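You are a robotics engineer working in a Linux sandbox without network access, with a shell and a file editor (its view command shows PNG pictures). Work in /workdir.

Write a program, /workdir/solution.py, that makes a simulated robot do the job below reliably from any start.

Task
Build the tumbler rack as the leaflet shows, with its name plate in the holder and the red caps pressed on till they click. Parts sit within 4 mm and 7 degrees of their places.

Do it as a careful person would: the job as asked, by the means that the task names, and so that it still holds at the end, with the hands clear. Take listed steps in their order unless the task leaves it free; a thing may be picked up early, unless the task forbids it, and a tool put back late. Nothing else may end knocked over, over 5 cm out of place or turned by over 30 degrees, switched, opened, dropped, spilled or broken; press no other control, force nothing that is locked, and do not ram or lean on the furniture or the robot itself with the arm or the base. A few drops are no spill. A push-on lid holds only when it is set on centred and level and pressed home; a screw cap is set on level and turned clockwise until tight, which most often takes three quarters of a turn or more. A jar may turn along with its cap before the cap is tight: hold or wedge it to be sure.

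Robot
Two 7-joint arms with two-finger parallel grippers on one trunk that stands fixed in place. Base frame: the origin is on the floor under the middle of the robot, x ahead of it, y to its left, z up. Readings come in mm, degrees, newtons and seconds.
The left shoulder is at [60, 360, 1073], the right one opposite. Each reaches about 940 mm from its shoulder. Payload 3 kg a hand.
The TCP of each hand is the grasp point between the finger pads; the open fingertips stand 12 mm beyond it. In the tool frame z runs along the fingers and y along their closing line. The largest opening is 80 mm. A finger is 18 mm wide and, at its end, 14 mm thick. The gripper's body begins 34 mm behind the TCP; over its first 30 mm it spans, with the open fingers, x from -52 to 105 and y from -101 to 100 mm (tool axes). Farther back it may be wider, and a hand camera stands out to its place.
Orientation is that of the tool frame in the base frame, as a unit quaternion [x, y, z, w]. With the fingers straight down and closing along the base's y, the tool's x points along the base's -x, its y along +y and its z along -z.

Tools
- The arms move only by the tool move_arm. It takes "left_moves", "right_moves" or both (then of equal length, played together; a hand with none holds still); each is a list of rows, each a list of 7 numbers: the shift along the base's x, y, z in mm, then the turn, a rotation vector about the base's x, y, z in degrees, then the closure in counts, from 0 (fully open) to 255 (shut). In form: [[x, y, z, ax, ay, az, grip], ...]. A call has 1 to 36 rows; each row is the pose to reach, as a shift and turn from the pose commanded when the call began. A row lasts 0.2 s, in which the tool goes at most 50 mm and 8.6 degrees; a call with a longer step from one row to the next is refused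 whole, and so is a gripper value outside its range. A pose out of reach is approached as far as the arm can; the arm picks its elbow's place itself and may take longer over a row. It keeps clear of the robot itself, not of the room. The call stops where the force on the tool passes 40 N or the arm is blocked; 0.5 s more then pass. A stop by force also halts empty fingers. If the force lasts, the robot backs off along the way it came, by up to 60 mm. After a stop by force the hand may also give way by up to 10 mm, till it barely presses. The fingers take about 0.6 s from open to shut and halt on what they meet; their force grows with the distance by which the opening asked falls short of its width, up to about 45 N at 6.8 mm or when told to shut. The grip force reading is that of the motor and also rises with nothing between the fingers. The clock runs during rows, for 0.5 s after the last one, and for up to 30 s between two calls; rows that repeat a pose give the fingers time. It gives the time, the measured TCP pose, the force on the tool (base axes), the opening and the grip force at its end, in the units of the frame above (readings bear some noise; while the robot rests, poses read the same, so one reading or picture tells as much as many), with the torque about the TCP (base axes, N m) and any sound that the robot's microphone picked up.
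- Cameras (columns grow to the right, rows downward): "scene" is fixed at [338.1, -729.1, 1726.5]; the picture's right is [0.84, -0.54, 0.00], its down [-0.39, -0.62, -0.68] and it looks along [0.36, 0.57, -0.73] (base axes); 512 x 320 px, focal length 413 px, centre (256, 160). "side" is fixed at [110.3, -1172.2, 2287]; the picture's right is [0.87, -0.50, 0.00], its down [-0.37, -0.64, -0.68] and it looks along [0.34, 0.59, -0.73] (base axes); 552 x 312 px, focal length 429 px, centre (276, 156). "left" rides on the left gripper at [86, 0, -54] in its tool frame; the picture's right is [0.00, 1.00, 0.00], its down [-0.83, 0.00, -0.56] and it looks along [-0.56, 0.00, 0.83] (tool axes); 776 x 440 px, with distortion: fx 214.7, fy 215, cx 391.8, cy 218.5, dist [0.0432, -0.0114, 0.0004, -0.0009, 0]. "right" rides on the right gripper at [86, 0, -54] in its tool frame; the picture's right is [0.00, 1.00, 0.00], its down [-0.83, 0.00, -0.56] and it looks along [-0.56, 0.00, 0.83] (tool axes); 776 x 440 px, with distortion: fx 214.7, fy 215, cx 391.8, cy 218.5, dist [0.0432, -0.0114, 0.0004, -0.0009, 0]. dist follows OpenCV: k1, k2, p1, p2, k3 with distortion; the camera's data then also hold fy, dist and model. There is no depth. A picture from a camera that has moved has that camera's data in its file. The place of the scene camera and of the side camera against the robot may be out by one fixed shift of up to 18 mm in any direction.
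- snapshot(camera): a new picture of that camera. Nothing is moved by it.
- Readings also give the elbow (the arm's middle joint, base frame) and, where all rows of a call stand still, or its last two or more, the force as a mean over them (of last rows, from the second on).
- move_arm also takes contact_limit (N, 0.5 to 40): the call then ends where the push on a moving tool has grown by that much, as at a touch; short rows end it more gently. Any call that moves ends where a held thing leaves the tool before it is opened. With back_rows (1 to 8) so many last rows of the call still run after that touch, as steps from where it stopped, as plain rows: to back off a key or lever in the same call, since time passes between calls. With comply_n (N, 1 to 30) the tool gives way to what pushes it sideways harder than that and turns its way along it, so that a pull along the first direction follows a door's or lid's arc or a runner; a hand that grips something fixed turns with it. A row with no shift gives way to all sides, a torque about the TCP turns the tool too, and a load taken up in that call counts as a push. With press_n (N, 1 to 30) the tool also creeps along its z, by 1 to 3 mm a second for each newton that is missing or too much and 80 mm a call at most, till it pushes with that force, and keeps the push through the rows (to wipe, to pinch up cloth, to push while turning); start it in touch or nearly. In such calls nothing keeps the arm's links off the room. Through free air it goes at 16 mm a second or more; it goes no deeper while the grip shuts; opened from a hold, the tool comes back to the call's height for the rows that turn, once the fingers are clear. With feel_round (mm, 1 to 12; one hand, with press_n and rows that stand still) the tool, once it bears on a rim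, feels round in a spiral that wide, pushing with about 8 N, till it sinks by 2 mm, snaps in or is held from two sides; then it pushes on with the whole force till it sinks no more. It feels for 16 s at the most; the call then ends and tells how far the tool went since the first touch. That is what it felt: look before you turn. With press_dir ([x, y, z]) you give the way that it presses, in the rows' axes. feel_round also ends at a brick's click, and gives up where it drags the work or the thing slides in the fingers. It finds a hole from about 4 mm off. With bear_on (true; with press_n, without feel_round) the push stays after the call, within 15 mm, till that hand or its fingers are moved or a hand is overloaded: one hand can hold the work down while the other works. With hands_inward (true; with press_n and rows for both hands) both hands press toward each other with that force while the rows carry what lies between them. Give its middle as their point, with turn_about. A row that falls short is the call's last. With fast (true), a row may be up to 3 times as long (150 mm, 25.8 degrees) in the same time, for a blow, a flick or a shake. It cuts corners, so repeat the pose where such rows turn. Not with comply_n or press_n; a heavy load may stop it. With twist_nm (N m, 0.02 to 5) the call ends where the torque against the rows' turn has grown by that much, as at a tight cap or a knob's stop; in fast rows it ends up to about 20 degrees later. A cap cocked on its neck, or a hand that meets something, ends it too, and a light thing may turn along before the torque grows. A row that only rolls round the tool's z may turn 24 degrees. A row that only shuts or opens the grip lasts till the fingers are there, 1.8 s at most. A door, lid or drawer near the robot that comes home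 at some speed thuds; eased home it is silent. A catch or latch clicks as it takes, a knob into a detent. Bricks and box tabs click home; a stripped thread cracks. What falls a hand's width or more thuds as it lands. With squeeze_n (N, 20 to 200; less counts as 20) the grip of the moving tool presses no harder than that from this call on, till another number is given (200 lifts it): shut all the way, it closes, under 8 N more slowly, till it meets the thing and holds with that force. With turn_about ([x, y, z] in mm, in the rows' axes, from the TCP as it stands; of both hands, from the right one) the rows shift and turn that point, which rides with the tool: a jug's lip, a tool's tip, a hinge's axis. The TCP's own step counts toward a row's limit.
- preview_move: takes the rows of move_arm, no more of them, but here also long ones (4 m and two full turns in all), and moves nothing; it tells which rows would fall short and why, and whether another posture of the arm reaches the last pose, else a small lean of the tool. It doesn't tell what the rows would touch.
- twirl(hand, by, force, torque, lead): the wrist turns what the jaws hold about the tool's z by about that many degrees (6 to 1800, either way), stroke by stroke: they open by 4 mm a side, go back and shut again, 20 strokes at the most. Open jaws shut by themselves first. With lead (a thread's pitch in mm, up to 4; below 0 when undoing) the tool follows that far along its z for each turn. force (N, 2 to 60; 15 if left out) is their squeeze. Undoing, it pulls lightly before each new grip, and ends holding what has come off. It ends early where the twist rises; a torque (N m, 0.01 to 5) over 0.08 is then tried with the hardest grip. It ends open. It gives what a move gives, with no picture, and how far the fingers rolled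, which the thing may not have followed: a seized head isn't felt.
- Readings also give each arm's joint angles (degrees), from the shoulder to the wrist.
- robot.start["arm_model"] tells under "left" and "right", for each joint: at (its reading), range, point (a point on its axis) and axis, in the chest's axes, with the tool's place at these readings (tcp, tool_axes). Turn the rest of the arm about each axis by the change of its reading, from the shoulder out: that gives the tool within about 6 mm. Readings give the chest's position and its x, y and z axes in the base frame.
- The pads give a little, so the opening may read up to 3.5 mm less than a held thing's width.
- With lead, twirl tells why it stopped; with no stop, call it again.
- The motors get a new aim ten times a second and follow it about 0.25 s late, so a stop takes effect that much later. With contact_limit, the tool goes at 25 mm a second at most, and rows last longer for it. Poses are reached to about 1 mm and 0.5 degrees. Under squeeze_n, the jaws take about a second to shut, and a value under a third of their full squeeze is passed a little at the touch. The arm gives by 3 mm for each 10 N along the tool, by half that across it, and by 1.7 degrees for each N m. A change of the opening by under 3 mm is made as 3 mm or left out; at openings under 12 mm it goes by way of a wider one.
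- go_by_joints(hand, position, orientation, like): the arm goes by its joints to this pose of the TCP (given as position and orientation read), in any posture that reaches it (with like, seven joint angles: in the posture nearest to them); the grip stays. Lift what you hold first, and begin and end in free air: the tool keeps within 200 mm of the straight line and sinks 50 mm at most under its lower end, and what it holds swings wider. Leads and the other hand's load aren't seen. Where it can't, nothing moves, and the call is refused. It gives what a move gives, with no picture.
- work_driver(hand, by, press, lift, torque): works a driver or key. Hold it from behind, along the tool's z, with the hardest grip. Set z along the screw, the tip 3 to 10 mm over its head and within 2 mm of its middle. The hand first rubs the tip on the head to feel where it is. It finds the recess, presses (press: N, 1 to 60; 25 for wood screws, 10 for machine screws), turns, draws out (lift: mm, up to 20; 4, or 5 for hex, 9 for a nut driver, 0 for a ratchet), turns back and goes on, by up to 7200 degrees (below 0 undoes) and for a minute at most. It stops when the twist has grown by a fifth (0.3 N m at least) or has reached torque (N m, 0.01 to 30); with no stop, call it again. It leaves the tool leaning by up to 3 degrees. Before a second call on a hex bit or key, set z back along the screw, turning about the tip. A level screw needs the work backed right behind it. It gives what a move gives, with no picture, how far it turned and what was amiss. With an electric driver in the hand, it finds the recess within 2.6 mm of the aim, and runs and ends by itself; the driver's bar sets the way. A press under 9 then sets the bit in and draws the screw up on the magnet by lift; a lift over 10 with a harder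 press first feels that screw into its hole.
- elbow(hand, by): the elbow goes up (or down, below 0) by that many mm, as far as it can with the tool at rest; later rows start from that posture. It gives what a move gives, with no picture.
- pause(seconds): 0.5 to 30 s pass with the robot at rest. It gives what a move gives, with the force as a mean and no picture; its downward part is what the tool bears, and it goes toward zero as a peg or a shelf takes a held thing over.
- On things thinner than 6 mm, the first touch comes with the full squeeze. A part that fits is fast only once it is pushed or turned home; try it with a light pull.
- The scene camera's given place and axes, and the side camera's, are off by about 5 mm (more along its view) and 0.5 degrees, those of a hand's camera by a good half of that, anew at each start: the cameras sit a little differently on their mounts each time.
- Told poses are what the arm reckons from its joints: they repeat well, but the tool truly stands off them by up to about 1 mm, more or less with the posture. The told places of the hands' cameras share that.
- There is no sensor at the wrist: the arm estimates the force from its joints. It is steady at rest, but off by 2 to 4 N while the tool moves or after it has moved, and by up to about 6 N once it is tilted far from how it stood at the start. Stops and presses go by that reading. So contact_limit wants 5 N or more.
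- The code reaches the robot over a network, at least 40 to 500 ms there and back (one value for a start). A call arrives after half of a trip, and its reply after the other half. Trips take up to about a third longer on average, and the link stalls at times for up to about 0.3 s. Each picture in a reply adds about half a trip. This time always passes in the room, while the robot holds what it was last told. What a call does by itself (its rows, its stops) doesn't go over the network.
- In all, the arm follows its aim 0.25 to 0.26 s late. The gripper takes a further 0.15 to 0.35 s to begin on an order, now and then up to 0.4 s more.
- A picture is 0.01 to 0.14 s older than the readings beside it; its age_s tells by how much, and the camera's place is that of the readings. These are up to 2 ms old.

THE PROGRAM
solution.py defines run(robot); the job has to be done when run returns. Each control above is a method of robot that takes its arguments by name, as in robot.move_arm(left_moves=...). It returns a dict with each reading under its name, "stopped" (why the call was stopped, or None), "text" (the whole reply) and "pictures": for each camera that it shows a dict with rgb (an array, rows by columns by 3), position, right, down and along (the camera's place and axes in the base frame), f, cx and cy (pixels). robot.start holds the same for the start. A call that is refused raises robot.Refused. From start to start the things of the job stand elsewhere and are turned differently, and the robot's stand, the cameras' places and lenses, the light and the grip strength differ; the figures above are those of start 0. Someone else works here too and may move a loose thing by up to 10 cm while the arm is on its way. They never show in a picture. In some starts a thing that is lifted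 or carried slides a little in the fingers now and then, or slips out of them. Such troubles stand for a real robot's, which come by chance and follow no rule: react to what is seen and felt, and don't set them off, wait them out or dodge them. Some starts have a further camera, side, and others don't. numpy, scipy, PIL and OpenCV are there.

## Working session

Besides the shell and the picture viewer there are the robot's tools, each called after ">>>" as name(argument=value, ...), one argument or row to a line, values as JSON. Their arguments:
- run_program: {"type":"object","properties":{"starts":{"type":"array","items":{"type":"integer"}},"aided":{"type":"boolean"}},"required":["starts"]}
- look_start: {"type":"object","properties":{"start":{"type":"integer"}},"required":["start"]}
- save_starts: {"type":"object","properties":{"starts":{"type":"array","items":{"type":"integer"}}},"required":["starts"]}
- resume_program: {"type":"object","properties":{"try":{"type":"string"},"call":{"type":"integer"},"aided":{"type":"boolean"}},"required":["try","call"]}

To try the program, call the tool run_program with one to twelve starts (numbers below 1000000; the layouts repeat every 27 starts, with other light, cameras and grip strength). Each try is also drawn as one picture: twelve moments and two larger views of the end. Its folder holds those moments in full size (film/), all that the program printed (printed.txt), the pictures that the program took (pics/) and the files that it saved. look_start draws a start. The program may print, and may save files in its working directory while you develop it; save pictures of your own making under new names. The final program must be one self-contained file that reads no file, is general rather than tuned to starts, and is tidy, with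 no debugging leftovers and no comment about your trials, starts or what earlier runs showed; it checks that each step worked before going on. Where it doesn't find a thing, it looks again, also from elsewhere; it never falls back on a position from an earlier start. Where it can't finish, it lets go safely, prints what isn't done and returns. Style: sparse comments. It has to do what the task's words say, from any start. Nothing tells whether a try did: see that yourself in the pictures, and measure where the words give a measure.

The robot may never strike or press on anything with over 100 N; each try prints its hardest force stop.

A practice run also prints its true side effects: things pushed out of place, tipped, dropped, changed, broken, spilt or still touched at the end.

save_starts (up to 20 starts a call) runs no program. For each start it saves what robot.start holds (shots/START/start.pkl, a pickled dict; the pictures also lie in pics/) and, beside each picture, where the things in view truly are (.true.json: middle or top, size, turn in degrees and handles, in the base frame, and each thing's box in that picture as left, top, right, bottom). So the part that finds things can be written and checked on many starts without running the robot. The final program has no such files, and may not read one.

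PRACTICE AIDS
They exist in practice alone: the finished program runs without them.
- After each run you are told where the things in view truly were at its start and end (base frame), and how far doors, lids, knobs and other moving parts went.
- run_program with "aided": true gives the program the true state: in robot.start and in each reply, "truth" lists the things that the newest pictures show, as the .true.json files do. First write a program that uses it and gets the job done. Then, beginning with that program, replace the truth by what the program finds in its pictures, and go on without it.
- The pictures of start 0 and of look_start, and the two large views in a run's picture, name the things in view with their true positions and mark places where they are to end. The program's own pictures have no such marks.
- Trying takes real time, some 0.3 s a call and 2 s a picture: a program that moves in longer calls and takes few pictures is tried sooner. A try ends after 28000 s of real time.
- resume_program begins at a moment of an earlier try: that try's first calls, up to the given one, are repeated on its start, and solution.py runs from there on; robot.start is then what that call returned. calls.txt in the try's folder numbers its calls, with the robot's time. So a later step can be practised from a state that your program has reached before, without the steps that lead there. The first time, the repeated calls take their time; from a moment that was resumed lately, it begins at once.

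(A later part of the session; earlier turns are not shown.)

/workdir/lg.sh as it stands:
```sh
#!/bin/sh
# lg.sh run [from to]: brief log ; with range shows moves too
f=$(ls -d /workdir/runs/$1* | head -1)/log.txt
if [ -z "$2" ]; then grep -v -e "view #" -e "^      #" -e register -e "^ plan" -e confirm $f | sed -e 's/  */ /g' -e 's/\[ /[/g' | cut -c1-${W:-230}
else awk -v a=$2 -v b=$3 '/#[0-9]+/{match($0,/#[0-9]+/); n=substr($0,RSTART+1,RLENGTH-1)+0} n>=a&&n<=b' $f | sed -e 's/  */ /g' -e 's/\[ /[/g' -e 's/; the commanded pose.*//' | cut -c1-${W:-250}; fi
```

>>> run_program(
  starts=[1216,1244,1273,1302,1330,1359,1388,1390,1419,1447,1476,1506],
)

```text
start 1216: the program ran to its end; ended at 692 s after 373 calls; force stops 0; side effects: none; picture: runs/039_start1216/film.png
truly, at the start (base frame, mm): rack floor middle [777.0, 3.0, 752.0], turned -91.0 degrees; corner post middle [813.0, -328.0, 801.0], turned 75.0 degrees; corner post middle [791.0, -441.0, 793.0], turned -58.0 degrees; corner post middle [904.0, -313.0, 801.0], turned -91.0 degrees; corner post middle [810.0, -247.0, 801.0], turned -83.0 degrees; rack wall middle [775.0, 443.0, 788.0], turned 0.0 degrees; rack wall middle [775.0, 412.0, 788.0], turned 0.0 degrees; rack wall middle [775.0, 381.0, 788.0], turned 0.0 degrees; rack wall middle [775.0, 350.0, 788.0], turned 0.0 degrees; lower divider middle [775.0, 319.0, 787.0], turned 0.0 degrees; upper divider middle [775.0, 257.0, 787.0], turned 0.0 degrees; lower divider middle [775.0, 288.0, 787.0], turned 0.0 degrees; upper divider middle [775.0, 226.0, 787.0], turned 0.0 degrees; name plate middle [685.0, -285.0, 773.0], turned -90.0 degrees; post cap middle [829.0, -185.0, 755.0], turned -63.0 degrees; post cap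 middle [920.0, -391.0, 755.0], turned -43.0 degrees
truly, at the end (base frame, mm): rack floor middle [692.0, 0.0, 752.0], turned -90.0 degrees; corner post middle [818.0, -117.0, 800.0], turned 90.0 degrees; corner post middle [581.0, 118.0, 800.0], turned -90.0 degrees; corner post middle [582.0, -119.0, 800.0], turned -90.0 degrees; corner post middle [816.0, 119.0, 800.0], turned -90.0 degrees; rack wall middle [581.0, 0.0, 804.0], turned -90.0 degrees; rack wall middle [699.0, 119.0, 804.0], turned 0.0 degrees; rack wall middle [701.0, -118.0, 804.0], turned 0.0 degrees; rack wall middle [817.0, 2.0, 804.0], turned -89.0 degrees; lower divider middle [739.0, 0.0, 803.0], turned -89.0 degrees; upper divider middle [700.0, -39.0, 803.0], turned 1.0 degrees; lower divider middle [660.0, -1.0, 803.0], turned -89.0 degrees; upper divider middle [699.0, 39.0, 803.0], turned 1.0 degrees; name plate middle [557.0, -1.0, 771.0], turned -90.0 degrees; post cap middle [818.0, -117.0, 852.0], turned -75.0 degrees; post cap middle [582.0, -119.0, 852.0], turned -40.0 degrees
The rack is built.

start 1244: the program ran to its end; ended at 612 s after 410 calls; force stops 0; side effects: none; picture: runs/039_start1244/film.png
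truly, at the start (base frame, mm): rack floor middle [776.0, 39.0, 752.0], turned -92.0 degrees; corner post middle [865.0, -192.0, 803.0], turned -90.0 degrees; corner post middle [943.0, -341.0, 793.0], turned 19.0 degrees; corner post middle [936.0, -420.0, 793.0], turned -22.0 degrees; corner post middle [790.0, -445.0, 793.0], turned -80.0 degrees; rack wall middle [792.0, 451.0, 788.0], turned -5.0 degrees; rack wall middle [790.0, 420.0, 788.0], turned -5.0 degrees; rack wall middle [787.0, 389.0, 788.0], turned -5.0 degrees; rack wall middle [785.0, 358.0, 788.0], turned -5.0 degrees; lower divider middle [782.0, 327.0, 787.0], turned -5.0 degrees; upper divider middle [777.0, 266.0, 787.0], turned -5.0 degrees; lower divider middle [779.0, 297.0, 787.0], turned -5.0 degrees; upper divider middle [774.0, 235.0, 787.0], turned -5.0 degrees; name plate middle [685.0, -285.0, 773.0], turned -90.0 degrees; post cap middle [762.0, -194.0, 755.0], turned 39.0 degrees; post cap middle [830.0, -289.0, 755.0], turned 33.0 degrees
truly, at the end (base frame, mm): rack floor middle [691.0, 1.0, 752.0], turned -89.0 degrees; corner post middle [814.0, 122.0, 800.0], turned -89.0 degrees; corner post middle [578.0, 118.0, 800.0], turned 91.0 degrees; corner post middle [582.0, -118.0, 800.0], turned 1.0 degrees; corner post middle [818.0, -114.0, 800.0], turned -88.0 degrees; rack wall middle [580.0, 1.0, 804.0], turned -89.0 degrees; rack wall middle [697.0, 119.0, 804.0], turned 1.0 degrees; rack wall middle [700.0, -117.0, 804.0], turned 1.0 degrees; rack wall middle [816.0, 5.0, 804.0], turned -89.0 degrees; lower divider middle [737.0, 2.0, 803.0], turned -89.0 degrees; upper divider middle [699.0, -38.0, 803.0], turned 1.0 degrees; lower divider middle [659.0, 1.0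, 803.0], turned -89.0 degrees; upper divider middle [697.0, 41.0, 803.0], turned 1.0 degrees; name plate middle [556.0, -1.0, 771.0], turned -89.0 degrees; post cap middle [818.0, -114.0, 852.0], turned 37.0 degrees; post cap middle [578.0, 118.0, 852.0], turned 32.0 degrees
Setback: the corner post has half slipped out.
Setback: no way is found to bring the next corner post to its place.
Setback: the post cap slipped out.
The rack is built.

start 1273: the program ran to its end; ended at 678 s after 448 calls; force stops 0; side effects: none; picture: runs/039_start1273/film.png
truly, at the start (base frame, mm): rack floor middle [774.0, 77.0, 752.0], turned -87.0 degrees; corner post middle [842.0, -173.0, 801.0], turned -155.0 degrees; corner post middle [882.0, -391.0, 793.0], turned 93.0 degrees; corner post middle [785.0, -171.0, 801.0], turned -25.0 degrees; corner post middle [842.0, -331.0, 801.0], turned -3.0 degrees; rack wall middle [775.0, 494.0, 788.0], turned 0.0 degrees; rack wall middle [775.0, 463.0, 788.0], turned 0.0 degrees; rack wall middle [775.0, 432.0, 788.0], turned 0.0 degrees; rack wall middle [775.0, 401.0, 788.0], turned 0.0 degrees; lower divider middle [775.0, 370.0, 787.0], turned 0.0 degrees; upper divider middle [775.0, 308.0, 787.0], turned 0.0 degrees; lower divider middle [775.0, 339.0, 787.0], turned 0.0 degrees; upper divider middle [775.0, 277.0, 787.0], turned 0.0 degrees; name plate middle [700.0, -225.0, 773.0], turned -90.0 degrees; post cap middle [819.0, -111.0, 755.0], turned -59.0 degrees; post cap middle [929.0, -297.0, 755.0], turned 167.0 degrees
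truly, at the end (base frame, mm): rack floor middle [691.0, 54.0, 752.0], turned -89.0 degrees; corner post middle [578.0, 169.0, 800.0], turned -179.0 degrees; corner post middle [583.0, -67.0, 800.0], turned 92.0 degrees; corner post middle [814.0, 175.0, 800.0], turned 1.0 degrees; corner post middle [819.0, -62.0, 800.0], turned 1.0 degrees; rack wall middle [580.0, 51.0, 804.0], turned -89.0 degrees; rack wall middle [697.0, 172.0, 804.0], turned 1.0 degrees; rack wall middle [702.0, -64.0, 804.0], turned 1.0 degrees; rack wall middle [817.0, 56.0, 804.0], turned -89.0 degrees; lower divider middle [659.0, 53.0, 803.0], turned -89.0 degrees; upper divider middle [699.0, 14.0, 803.0], turned 1.0 degrees; lower divider middle [738.0, 55.0, 803.0], turned -89.0 degrees; upper divider middle [698.0, 93.0, 803.0], turned 1.0 degrees; name plate middle [557.0, 51.0, 771.0], turned -89.0 degrees; post cap middle [578.0, 169.0, 852.0], turned -59.0 degrees; post cap middle [583.0, -67.0, 852.0], turned -148.0 degrees
Setback: the lower divider slipped out.
Setback: no way is found to bring the next post cap to its place.
The rack is built.

start 1302: the program ran to its end; ended at 592 s after 385 calls; force stops 1, the hardest at 40 N; side effects: none; picture: runs/039_start1302/film.png
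truly, at the start (base frame, mm): rack floor middle [775.0, -23.0, 752.0], turned -90.0 degrees; corner post middle [938.0, -360.0, 793.0], turned -175.0 degrees; corner post middle [762.0, -296.0, 801.0], turned 136.0 degrees; corner post middle [768.0, -380.0, 801.0], turned -115.0 degrees; corner post middle [947.0, -477.0, 793.0], turned 33.0 degrees; rack wall middle [775.0, 394.0, 788.0], turned 0.0 degrees; rack wall middle [775.0, 363.0, 788.0], turned 0.0 degrees; rack wall middle [775.0, 332.0, 788.0], turned 0.0 degrees; rack wall middle [775.0, 301.0, 788.0], turned 0.0 degrees; lower divider middle [775.0, 270.0, 787.0], turned 0.0 degrees; upper divider middle [775.0, 208.0, 787.0], turned 0.0 degrees; lower divider middle [775.0, 239.0, 787.0], turned 0.0 degrees; upper divider middle [775.0, 177.0, 787.0], turned 0.0 degrees; name plate middle [685.0, -335.0, 773.0], turned -90.0 degrees; post cap middle [796.0, -225.0, 755.0], turned -159.0 degrees; post cap middle [814.0, -454.0, 755.0], turned 50.0 degrees
truly, at the end (base frame, mm): rack floor middle [694.0, -2.0, 752.0], turned -90.0 degrees; corner post middle [582.0, 115.0, 800.0], turned -90.0 degrees; corner post middle [820.0, -119.0, 800.0], turned 90.0 degrees; corner post middle [818.0, 117.0, 800.0], turned -180.0 degrees; corner post middle [584.0, -120.0, 800.0], turned 91.0 degrees; rack wall middle [582.0, -2.0, 804.0], turned -90.0 degrees; rack wall middle [700.0, 117.0, 804.0], turned 0.0 degrees; rack wall middle [819.0, 0.0, 804.0], turned -90.0 degrees; rack wall middle [703.0, -120.0, 804.0], turned 0.0 degrees; lower divider middle [740.0, -1.0, 803.0], turned -90.0 degrees; upper divider middle [701.0, -41.0, 803.0], turned 1.0 degrees; lower divider middle [662.0, -2.0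, 803.0], turned -90.0 degrees; upper divider middle [701.0, 38.0, 803.0], turned 1.0 degrees; name plate middle [559.0, -3.0, 771.0], turned -90.0 degrees; post cap middle [820.0, -119.0, 852.0], turned -158.0 degrees; post cap middle [818.0, 117.0, 852.0], turned 81.0 degrees
The rack is built.

start 1330: the program ran to its end; ended at 636 s after 386 calls; force stops 0; side effects: none; picture: runs/039_start1330/film.png
truly, at the start (base frame, mm): rack floor middle [775.0, 25.0, 752.0], turned -90.0 degrees; corner post middle [859.0, -189.0, 803.0], turned -89.0 degrees; corner post middle [960.0, -307.0, 793.0], turned 101.0 degrees; corner post middle [826.0, -356.0, 801.0], turned 104.0 degrees; corner post middle [905.0, -393.0, 801.0], turned 162.0 degrees; rack wall middle [777.0, 457.0, 788.0], turned -3.0 degrees; rack wall middle [775.0, 426.0, 788.0], turned -3.0 degrees; rack wall middle [774.0, 395.0, 788.0], turned -3.0 degrees; rack wall middle [772.0, 364.0, 788.0], turned -3.0 degrees; lower divider middle [771.0, 333.0, 787.0], turned -3.0 degrees; upper divider middle [768.0, 271.0, 787.0], turned -3.0 degrees; lower divider middle [769.0, 302.0, 787.0], turned -3.0 degrees; upper divider middle [766.0, 240.0, 787.0], turned -3.0 degrees; name plate middle [681.0, -285.0, 773.0], turned -89.0 degrees; post cap middle [803.0, -162.0, 755.0], turned 147.0 degrees; post cap middle [770.0, -252.0, 755.0], turned -89.0 degrees
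truly, at the end (base frame, mm): rack floor middle [690.0, 1.0, 752.0], turned -89.0 degrees; corner post middle [817.0, -116.0, 800.0], turned -89.0 degrees; corner post middle [580.0, -119.0, 800.0], turned -179.0 degrees; corner post middle [813.0, 120.0, 800.0], turned 91.0 degrees; corner post middle [577.0, 117.0, 800.0], turned -180.0 degrees; rack wall middle [815.0, 2.0, 804.0], turned -89.0 degrees; rack wall middle [696.0, 119.0, 804.0], turned 1.0 degrees; rack wall middle [698.0, -117.0, 804.0], turned 1.0 degrees; rack wall middle [578.0, -1.0, 804.0], turned -89.0 degrees; lower divider middle [658.0, 0.0, 803.0], turned -89.0 degrees; upper divider middle [698.0, -39.0, 803.0], turned 1.0 degrees; lower divider middle [736.0, 1.0, 803.0], turned -89.0 degrees; upper divider middle [697.0, 40.0, 803.0], turned 1.0 degrees; name plate middle [554.0, -1.0, 771.0], turned -89.0 degrees; post cap middle [580.0, -119.0, 852.0], turned 139.0 degrees; post cap middle [577.0, 117.0, 852.0], turned -88.0 degrees
The rack is built.

start 1359: the program ran to its end; ended at 777 s after 400 calls; force stops 0; side effects: none; picture: runs/039_start1359/film.png
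truly, at the start (base frame, mm): rack floor middle [771.0, 14.0, 752.0], turned -94.0 degrees; corner post middle [872.0, -196.0, 803.0], turned -92.0 degrees; corner post middle [808.0, -354.0, 801.0], turned -104.0 degrees; corner post middle [918.0, -403.0, 801.0], turned 92.0 degrees; corner post middle [864.0, -382.0, 803.0], turned -92.0 degrees; rack wall middle [775.0, 457.0, 788.0], turned -3.0 degrees; rack wall middle [773.0, 426.0, 788.0], turned -3.0 degrees; rack wall middle [771.0, 395.0, 788.0], turned -3.0 degrees; rack wall middle [769.0, 364.0, 788.0], turned -3.0 degrees; lower divider middle [768.0, 333.0, 787.0], turned -3.0 degrees; upper divider middle [764.0, 271.0, 787.0], turned -3.0 degrees; lower divider middle [766.0, 302.0, 787.0], turned -3.0 degrees; upper divider middle [762.0, 240.0, 787.0], turned -3.0 degrees; name plate middle [688.0, -281.0, 773.0], turned -92.0 degrees; post cap middle [768.0, -231.0, 755.0], turned 157.0 degrees; post cap middle [908.0, -323.0, 755.0], turned 87.0 degrees
truly, at the end (base frame, mm): rack floor middle [691.0, 0.0, 752.0], turned -90.0 degrees; corner post middle [816.0, 119.0, 800.0], turned -90.0 degrees; corner post middle [817.0, -117.0, 800.0], turned -90.0 degrees; corner post middle [581.0, -119.0, 800.0], turned 89.0 degrees; corner post middle [579.0, 118.0, 800.0], turned -90.0 degrees; rack wall middle [816.0, 2.0, 804.0], turned -90.0 degrees; rack wall middle [580.0, 1.0, 804.0], turned -90.0 degrees; rack wall middle [699.0, 119.0, 804.0], turned 0.0 degrees; rack wall middle [700.0, -118.0, 804.0], turned 0.0 degrees; lower divider middle [738.0, 1.0, 803.0], turned -90.0 degrees; upper divider middle [699.0, -39.0, 803.0], turned 0.0 degrees; lower divider middle [659.0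, 0.0, 803.0], turned -90.0 degrees; upper divider middle [698.0, 40.0, 803.0], turned 0.0 degrees; name plate middle [557.0, -1.0, 771.0], turned -90.0 degrees; post cap middle [817.0, -117.0, 852.0], turned 159.0 degrees; post cap middle [581.0, -119.0, 852.0], turned 101.0 degrees
The rack is built.

start 1388: the program ran to its end; ended at 598 s after 382 calls; force stops 0; side effects: none; picture: runs/039_start1388/film.png
truly, at the start (base frame, mm): rack floor middle [776.0, 27.0, 752.0], turned 10.0 degrees; corner post middle [865.0, -192.0, 803.0], turned -90.0 degrees; corner post middle [942.0, -339.0, 793.0], turned -175.0 degrees; corner post middle [865.0, -316.0, 803.0], turned -90.0 degrees; corner post middle [865.0, -378.0, 803.0], turned -90.0 degrees; rack wall middle [778.0, 458.0, 788.0], turned -4.0 degrees; rack wall middle [776.0, 427.0, 788.0], turned -4.0 degrees; rack wall middle [774.0, 396.0, 788.0], turned -4.0 degrees; rack wall middle [772.0, 365.0, 788.0], turned -4.0 degrees; lower divider middle [770.0, 334.0, 787.0], turned -4.0 degrees; upper divider middle [766.0, 272.0, 787.0], turned -4.0 degrees; lower divider middle [768.0, 303.0, 787.0], turned -4.0 degrees; upper divider middle [764.0, 241.0, 787.0], turned -4.0 degrees; name plate middle [685.0, -285.0, 773.0], turned -90.0 degrees; post cap middle [794.0, -175.0, 755.0], turned -52.0 degrees; post cap middle [775.0, -254.0, 755.0], turned -90.0 degrees
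truly, at the end (base frame, mm): rack floor middle [677.0, 6.0, 752.0], turned 7.0 degrees; corner post middle [779.0, 145.0, 800.0], turned -83.0 degrees; corner post middle [573.0, -118.0, 800.0], turned -82.0 degrees; corner post middle [545.0, 116.0, 800.0], turned -83.0 degrees; corner post middle [808.0, -90.0, 800.0], turned -83.0 degrees; rack wall middle [794.0, 27.0, 804.0], turned -83.0 degrees; rack wall middle [559.0, -1.0, 804.0], turned -83.0 degrees; rack wall middle [663.0, 131.0, 804.0], turned 7.0 degrees; rack wall middle [691.0, -104.0, 804.0], turned 7.0 degrees; lower divider middle [681.0, -26.0, 803.0], turned 7.0 degrees; upper divider middle [715.0, 18.0, 803.0], turned -83.0 degrees; lower divider middle [671.0, 52.0, 803.0], turned 7.0 degrees; upper divider middle [637.0, 9.0, 803.0], turned -83.0 degrees; name plate middle [694.0, -128.0, 771.0], turned -173.0 degrees; post cap middle [545.0, 116.0, 852.0], turned -59.0 degrees; post cap middle [808.0, -90.0, 852.0], turned -87.0 degrees
The rack is built.

start 1390: the program ran to its end; ended at 681 s after 384 calls; force stops 0; side effects: none; picture: runs/039_start1390/film.png
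truly, at the start (base frame, mm): rack floor middle [756.0, 23.0, 752.0], turned 82.0 degrees; corner post middle [829.0, -163.0, 801.0], turned -37.0 degrees; corner post middle [829.0, -264.0, 801.0], turned -80.0 degrees; corner post middle [790.0, -432.0, 793.0], turned -178.0 degrees; corner post middle [935.0, -435.0, 793.0], turned 94.0 degrees; rack wall middle [777.0, 441.0, 788.0], turned -2.0 degrees; rack wall middle [776.0, 410.0, 788.0], turned -2.0 degrees; rack wall middle [775.0, 379.0, 788.0], turned -2.0 degrees; rack wall middle [773.0, 348.0, 788.0], turned -2.0 degrees; lower divider middle [772.0, 317.0, 787.0], turned -2.0 degrees; upper divider middle [770.0, 255.0, 787.0], turned -2.0 degrees; lower divider middle [771.0, 286.0, 787.0], turned -2.0 degrees; upper divider middle [769.0, 224.0, 787.0], turned -2.0 degrees; name plate middle [685.0, -285.0, 773.0], turned -90.0 degrees; post cap middle [920.0, -360.0, 755.0], turned -177.0 degrees; post cap middle [775.0, -254.0, 755.0], turned -90.0 degrees
truly, at the end (base frame, mm): rack floor middle [682.0, 0.0, 752.0], turned 88.0 degrees; corner post middle [561.0, 123.0, 800.0], turned -2.0 degrees; corner post middle [797.0, 115.0, 800.0], turned -92.0 degrees; corner post middle [790.0, -121.0, 800.0], turned 178.0 degrees; corner post middle [554.0, -114.0, 800.0], turned 88.0 degrees; rack wall middle [794.0, -2.0, 804.0], turned -92.0 degrees; rack wall middle [558.0, 6.0, 804.0], turned -92.0 degrees; rack wall middle [680.0, 119.0, 804.0], turned -2.0 degrees; rack wall middle [673.0, -118.0, 804.0], turned -2.0 degrees; lower divider middle [715.0, -1.0, 803.0], turned -92.0 degrees; upper divider middle [674.0, -38.0, 803.0], turned -2.0 degrees; lower divider middle [636.0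, 2.0, 803.0], turned -92.0 degrees; upper divider middle [676.0, 40.0, 803.0], turned -2.0 degrees; name plate middle [818.0, -4.0, 771.0], turned -92.0 degrees; post cap middle [554.0, -114.0, 852.0], turned -146.0 degrees; post cap middle [790.0, -121.0, 852.0], turned -88.0 degrees
The rack is built.

start 1419: the program ran to its end; ended at 765 s after 421 calls; force stops 0; side effects: none; picture: runs/039_start1419/film.png
truly, at the start (base frame, mm): rack floor middle [776.0, 31.0, 752.0], turned -87.0 degrees; corner post middle [865.0, -192.0, 803.0], turned -90.0 degrees; corner post middle [804.0, -431.0, 793.0], turned 63.0 degrees; corner post middle [780.0, -370.0, 801.0], turned 136.0 degrees; corner post middle [940.0, -363.0, 793.0], turned 158.0 degrees; rack wall middle [777.0, 452.0, 788.0], turned -4.0 degrees; rack wall middle [775.0, 422.0, 788.0], turned -4.0 degrees; rack wall middle [773.0, 391.0, 788.0], turned -4.0 degrees; rack wall middle [770.0, 360.0, 788.0], turned -4.0 degrees; lower divider middle [768.0, 329.0, 787.0], turned -4.0 degrees; upper divider middle [763.0, 267.0, 787.0], turned -4.0 degrees; lower divider middle [766.0, 298.0, 787.0], turned -4.0 degrees; upper divider middle [761.0, 236.0, 787.0], turned -4.0 degrees; name plate middle [685.0, -285.0, 773.0], turned -90.0 degrees; post cap middle [766.0, -173.0, 755.0], turned 135.0 degrees; post cap middle [775.0, -254.0, 755.0], turned -90.0 degrees
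truly, at the end (base frame, mm): rack floor middle [693.0, 2.0, 752.0], turned -89.0 degrees; corner post middle [815.0, 124.0, 800.0], turned -88.0 degrees; corner post middle [579.0, 118.0, 800.0], turned 91.0 degrees; corner post middle [821.0, -112.0, 800.0], turned -179.0 degrees; corner post middle [585.0, -119.0, 800.0], turned -89.0 degrees; rack wall middle [818.0, 7.0, 804.0], turned -88.0 degrees; rack wall middle [697.0, 120.0, 804.0], turned 2.0 degrees; rack wall middle [703.0, -115.0, 804.0], turned 2.0 degrees; rack wall middle [581.0, -1.0, 804.0], turned -89.0 degrees; lower divider middle [739.0, 3.0, 803.0], turned -89.0 degrees; upper divider middle [701.0, -37.0, 803.0], turned 2.0 degrees; lower divider middle [660.0, 1.0, 803.0], turned -89.0 degrees; upper divider middle [699.0, 42.0, 803.0], turned 2.0 degrees; name plate middle [558.0, -1.0, 771.0], turned -89.0 degrees; post cap middle [579.0, 118.0, 852.0], turned 135.0 degrees; post cap middle [821.0, -112.0, 852.0], turned -90.0 degrees
Setback: the lower divider slipped out.
Setback: the post cap is no longer where it was.
The rack is built.

start 1447: the program ran to its end; ended at 546 s after 298 calls; force stops 0; side effects: none; picture: runs/039_start1447/film.png
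truly, at the start (base frame, mm): rack floor middle [771.0, 23.0, 752.0], turned -90.0 degrees; corner post middle [897.0, -439.0, 793.0], turned -80.0 degrees; corner post middle [788.0, -308.0, 801.0], turned -30.0 degrees; corner post middle [954.0, -358.0, 793.0], turned 89.0 degrees; corner post middle [865.0, -378.0, 803.0], turned -90.0 degrees; rack wall middle [775.0, 443.0, 788.0], turned 0.0 degrees; rack wall middle [775.0, 412.0, 788.0], turned 0.0 degrees; rack wall middle [775.0, 381.0, 788.0], turned 0.0 degrees; rack wall middle [775.0, 350.0, 788.0], turned 0.0 degrees; lower divider middle [775.0, 319.0, 787.0], turned 0.0 degrees; upper divider middle [775.0, 257.0, 787.0], turned 0.0 degrees; lower divider middle [775.0, 288.0, 787.0], turned 0.0 degrees; upper divider middle [775.0, 226.0, 787.0], turned 0.0 degrees; name plate middle [685.0, -285.0, 773.0], turned -90.0 degrees; post cap middle [765.0, -428.0, 752.0], turned -85.0 degrees; post cap middle [836.0, -437.0, 747.0], turned 65.0 degrees
truly, at the end (base frame, mm): rack floor middle [693.0, 1.0, 752.0], turned -90.0 degrees; corner post middle [582.0, -117.0, 800.0], turned -89.0 degrees; corner post middle [818.0, 119.0, 800.0], turned 0.0 degrees; corner post middle [581.0, 119.0, 800.0], turned 90.0 degrees; corner post middle [818.0, -117.0, 800.0], turned -90.0 degrees; rack wall middle [582.0, 0.0, 804.0], turned -90.0 degrees; rack wall middle [699.0, 119.0, 804.0], turned 0.0 degrees; rack wall middle [700.0, -116.0, 804.0], turned 0.0 degrees; rack wall middle [817.0, 0.0, 804.0], turned -90.0 degrees; lower divider middle [739.0, 2.0, 803.0], turned -90.0 degrees; upper divider middle [775.0, 257.0, 787.0], turned 0.0 degrees; lower divider middle [840.0, 178.0, 747.0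], turned -2.0 degrees; upper divider middle [775.0, 226.0, 787.0], turned 0.0 degrees; name plate middle [558.0, 1.0, 771.0], turned -90.0 degrees; post cap middle [765.0, -428.0, 752.0], turned -85.0 degrees; post cap middle [836.0, -437.0, 747.0], turned 65.0 degrees
Setback: the lower divider slipped out.
Setback: no way is found to bring the next lower divider to its place.
Setback: no way is found to bring the next lower divider to its place.
Setback: no way is found to bring the next lower divider to its place.
Setback: no way is found to bring the next lower divider to its place.
Setback: no way is found to bring the next lower divider to its place.
Setback: no way is found to bring the next lower divider to its place.
Giving up: too many tries have failed.
Not fitted: 1 x lower divider, 2 x upper divider, 4 x post cap

start 1476: the program ran to its end; ended at 601 s after 394 calls; force stops 0; side effects: none; picture: runs/039_start1476/film.png
truly, at the start (base frame, mm): rack floor middle [720.0, -19.0, 752.0], turned 78.0 degrees; corner post middle [921.0, -369.0, 801.0], turned 171.0 degrees; corner post middle [820.0, -263.0, 801.0], turned 118.0 degrees; corner post middle [770.0, -213.0, 801.0], turned 22.0 degrees; corner post middle [826.0, -422.0, 801.0], turned 113.0 degrees; rack wall middle [790.0, 413.0, 788.0], turned -5.0 degrees; rack wall middle [787.0, 382.0, 788.0], turned -5.0 degrees; rack wall middle [785.0, 351.0, 788.0], turned -5.0 degrees; rack wall middle [782.0, 320.0, 788.0], turned -5.0 degrees; lower divider middle [779.0, 289.0, 787.0], turned -5.0 degrees; upper divider middle [774.0, 227.0, 787.0], turned -5.0 degrees; lower divider middle [777.0, 258.0, 787.0], turned -5.0 degrees; upper divider middle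 [771.0, 196.0, 787.0], turned -5.0 degrees; name plate middle [685.0, -335.0, 773.0], turned -90.0 degrees; post cap middle [913.0, -445.0, 755.0], turned -78.0 degrees; post cap middle [782.0, -362.0, 755.0], turned 2.0 degrees
truly, at the end (base frame, mm): rack floor middle [682.0, -8.0, 752.0], turned 87.0 degrees; corner post middle [551.0, -119.0, 800.0], turned 178.0 degrees; corner post middle [564.0, 117.0, 800.0], turned 87.0 degrees; corner post middle [800.0, 104.0, 800.0], turned -3.0 degrees; corner post middle [787.0, -132.0, 800.0], turned 87.0 degrees; rack wall middle [557.0, -1.0, 804.0], turned -93.0 degrees; rack wall middle [683.0, 110.0, 804.0], turned -3.0 degrees; rack wall middle [670.0, -125.0, 804.0], turned -3.0 degrees; rack wall middle [793.0, -14.0, 804.0], turned -93.0 degrees; lower divider middle [636.0, -5.0, 803.0], turned -93.0 degrees; upper divider middle [673.0, -47.0, 803.0], turned -3.0 degrees; lower divider middle [715.0, -10.0, 803.0], turned -93.0 degrees; upper divider middle [677.0, 32.0, 803.0], turned -3.0 degrees; name plate middle [817.0, -15.0, 771.0], turned -93.0 degrees; post cap middle [551.0, -119.0, 851.0], turned -78.0 degrees; post cap middle [800.0, 104.0, 852.0], turned -3.0 degrees
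Setback: the lower divider slipped out.
The rack is built.

start 1506: the program ran to its end; ended at 941 s after 468 calls; force stops 0; side effects: none; picture: runs/039_start1506/film.png
truly, at the start (base frame, mm): rack floor middle [730.0, 4.0, 752.0], turned 87.0 degrees; corner post middle [937.0, -327.0, 793.0], turned 76.0 degrees; corner post middle [865.0, -254.0, 803.0], turned -90.0 degrees; corner post middle [773.0, -275.0, 801.0], turned 150.0 degrees; corner post middle [853.0, -429.0, 793.0], turned -71.0 degrees; rack wall middle [795.0, 457.0, 788.0], turned -7.0 degrees; rack wall middle [791.0, 427.0, 788.0], turned -7.0 degrees; rack wall middle [787.0, 396.0, 788.0], turned -7.0 degrees; rack wall middle [784.0, 365.0, 788.0], turned -7.0 degrees; lower divider middle [780.0, 334.0, 787.0], turned -7.0 degrees; upper divider middle [772.0, 273.0, 787.0], turned -7.0 degrees; lower divider middle [776.0, 304.0, 787.0], turned -7.0 degrees; upper divider middle [768.0, 242.0, 787.0], turned -7.0 degrees; name plate middle [685.0, -285.0, 773.0], turned -90.0 degrees; post cap middle [809.0, -200.0, 755.0], turned -32.0 degrees; post cap middle [762.0, -422.0, 753.0], turned -20.0 degrees
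truly, at the end (base frame, mm): rack floor middle [687.0, 0.0, 752.0], turned 89.0 degrees; corner post middle [560.0, -116.0, 800.0], turned 179.0 degrees; corner post middle [796.0, -120.0, 800.0], turned -91.0 degrees; corner post middle [800.0, 116.0, 800.0], turned 90.0 degrees; corner post middle [563.0, 120.0, 800.0], turned -91.0 degrees; rack wall middle [798.0, -1.0, 804.0], turned -91.0 degrees; rack wall middle [682.0, 118.0, 804.0], turned -1.0 degrees; rack wall middle [562.0, 3.0, 804.0], turned -91.0 degrees; rack wall middle [679.0, -118.0, 804.0], turned -1.0 degrees; lower divider middle [719.0, 0.0, 803.0], turned -91.0 degrees; upper divider middle [680.0, -39.0, 803.0], turned -1.0 degrees; lower divider middle [641.0, 1.0, 803.0], turned -91.0 degrees; upper divider middle [681.0, 40.0, 803.0], turned 179.0 degrees; name plate middle [822.0, -2.0, 771.0], turned -91.0 degrees; post cap middle [796.0, -120.0, 852.0], turned -32.0 degrees; post cap middle [563.0, 120.0, 852.0], turned 60.0 degrees
Setback: the lower divider slipped out.
Setback: the upper divider slipped out.
The rack is built.
```

```bash
cd /workdir; W=260 ./lg.sh 039_start1447 | awk '/slipped/{f=1} f' | head -60
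```

```text
SETBACK the lower divider slipped out 
MARK 229 855 s real
 mat left 0.79 382 0.80 [-0.2 -1.1 0.1 0. 0. -0. ]
 mat right 0.87 252 0.87 [-0.2 0.4 0.1 -0. 0. -0.2]
 found lower divider [840.7 216.3 752. ] yaw -1.6 tilt 96.6 0.90 698 0.95 0 []
PLAN lower divider left 201.73 from [775.5 319.2 748.2] yaw -0.1 tilt 0.4 to [739.7 0.5 764. ] yaw -89.8 tilt 0.0 seat grasp [0. 0. 68.] (np.float64(5.0), 16) [0. 0. -0. -0.] [-0. -0. 0. -90.] 87.24 37.54
 still 0.80 slid 0.81
 held 0.80 [81.3 75.7] 277 [-0.9 0. 0.7 -0.2 -0.1 -0.1] [0.3 0.3 0.3 0.5 0.1 0.1] [0. -0.1 -0. -0.1 0.1 0. ]
 lowered [0.4 -0.1 -0.6 -0.1 -0. -0.2]
 seated 0.91 free 0.91 [0.5 1.7 1.1 0.2 -0.9 -0.2]
 inspect lower divider 0.91 146 1.00 [-0. 0.4 0. -0.1 -0.9 -0.1]
MARK 257 949 s real
SETBACK no way is found to bring the next lower divider to its place 
MARK 257 949 s real
 mat left 0.71 447 0.74 [0.1 -1.1 0.1 -0. 0. -0. ]
 mat right 0.90 340 0.91 [-0.3 1.2 0.1 -0. 0. -0.1]
 found lower divider [841. 215.9 752.3] yaw -1.7 tilt 96.5 0.87 436 0.97 0 []
SETBACK no way is found to bring the next lower divider to its place 
MARK 265 980 s real
 mat left 0.76 377 0.76 [-0.1 -1.2 -0. -0. 0. -0.1]
 mat right 0.90 295 0.92 [-0.8 1.3 0.1 -0. 0. -0.1]
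 found lower divider [841. 216.2 751.4] yaw 178.3 tilt 96.4 0.88 399 0.96 0 []
SETBACK no way is found to bring the next lower divider to its place 
MARK 273 1019 s real
 mat left 0.75 441 0.76 [0.4 -1. 0. -0. 0. -0. ]
 mat right 0.85 343 0.88 [-0.1 1. 0.1 -0. 0. -0. ]
 found lower divider [841.4 216.3 751.6] yaw -1.7 tilt 96.3 0.88 444 0.96 0 []
SETBACK no way is found to bring the next lower divider to its place 
MARK 281 1054 s real
 mat left 0.77 453 0.77 [0.3 -1. 0. -0. 0. -0.1]
 mat right 0.89 344 0.89 [-0.4 1.2 0.1 -0. 0. -0.1]
 found lower divider [841. 216.5 751.8] yaw 178.4 tilt 96.3 0.89 438 0.96 0 []
SETBACK no way is found to bring the next lower divider to its place 
MARK 289 1092 s real
 mat left 0.76 407 0.77 [-0.1 -0.8 -0.1 -0. 0. -0.2]
 mat right 0.91 326 0.92 [-1.1 1.1 0.1 -0. 0. -0.1]
 found lower divider [840.3 216. 751.6] yaw -1.7 tilt 96.3 0.86 409 0.96 0 []
SETBACK no way is found to bring the next lower divider to its place 
```

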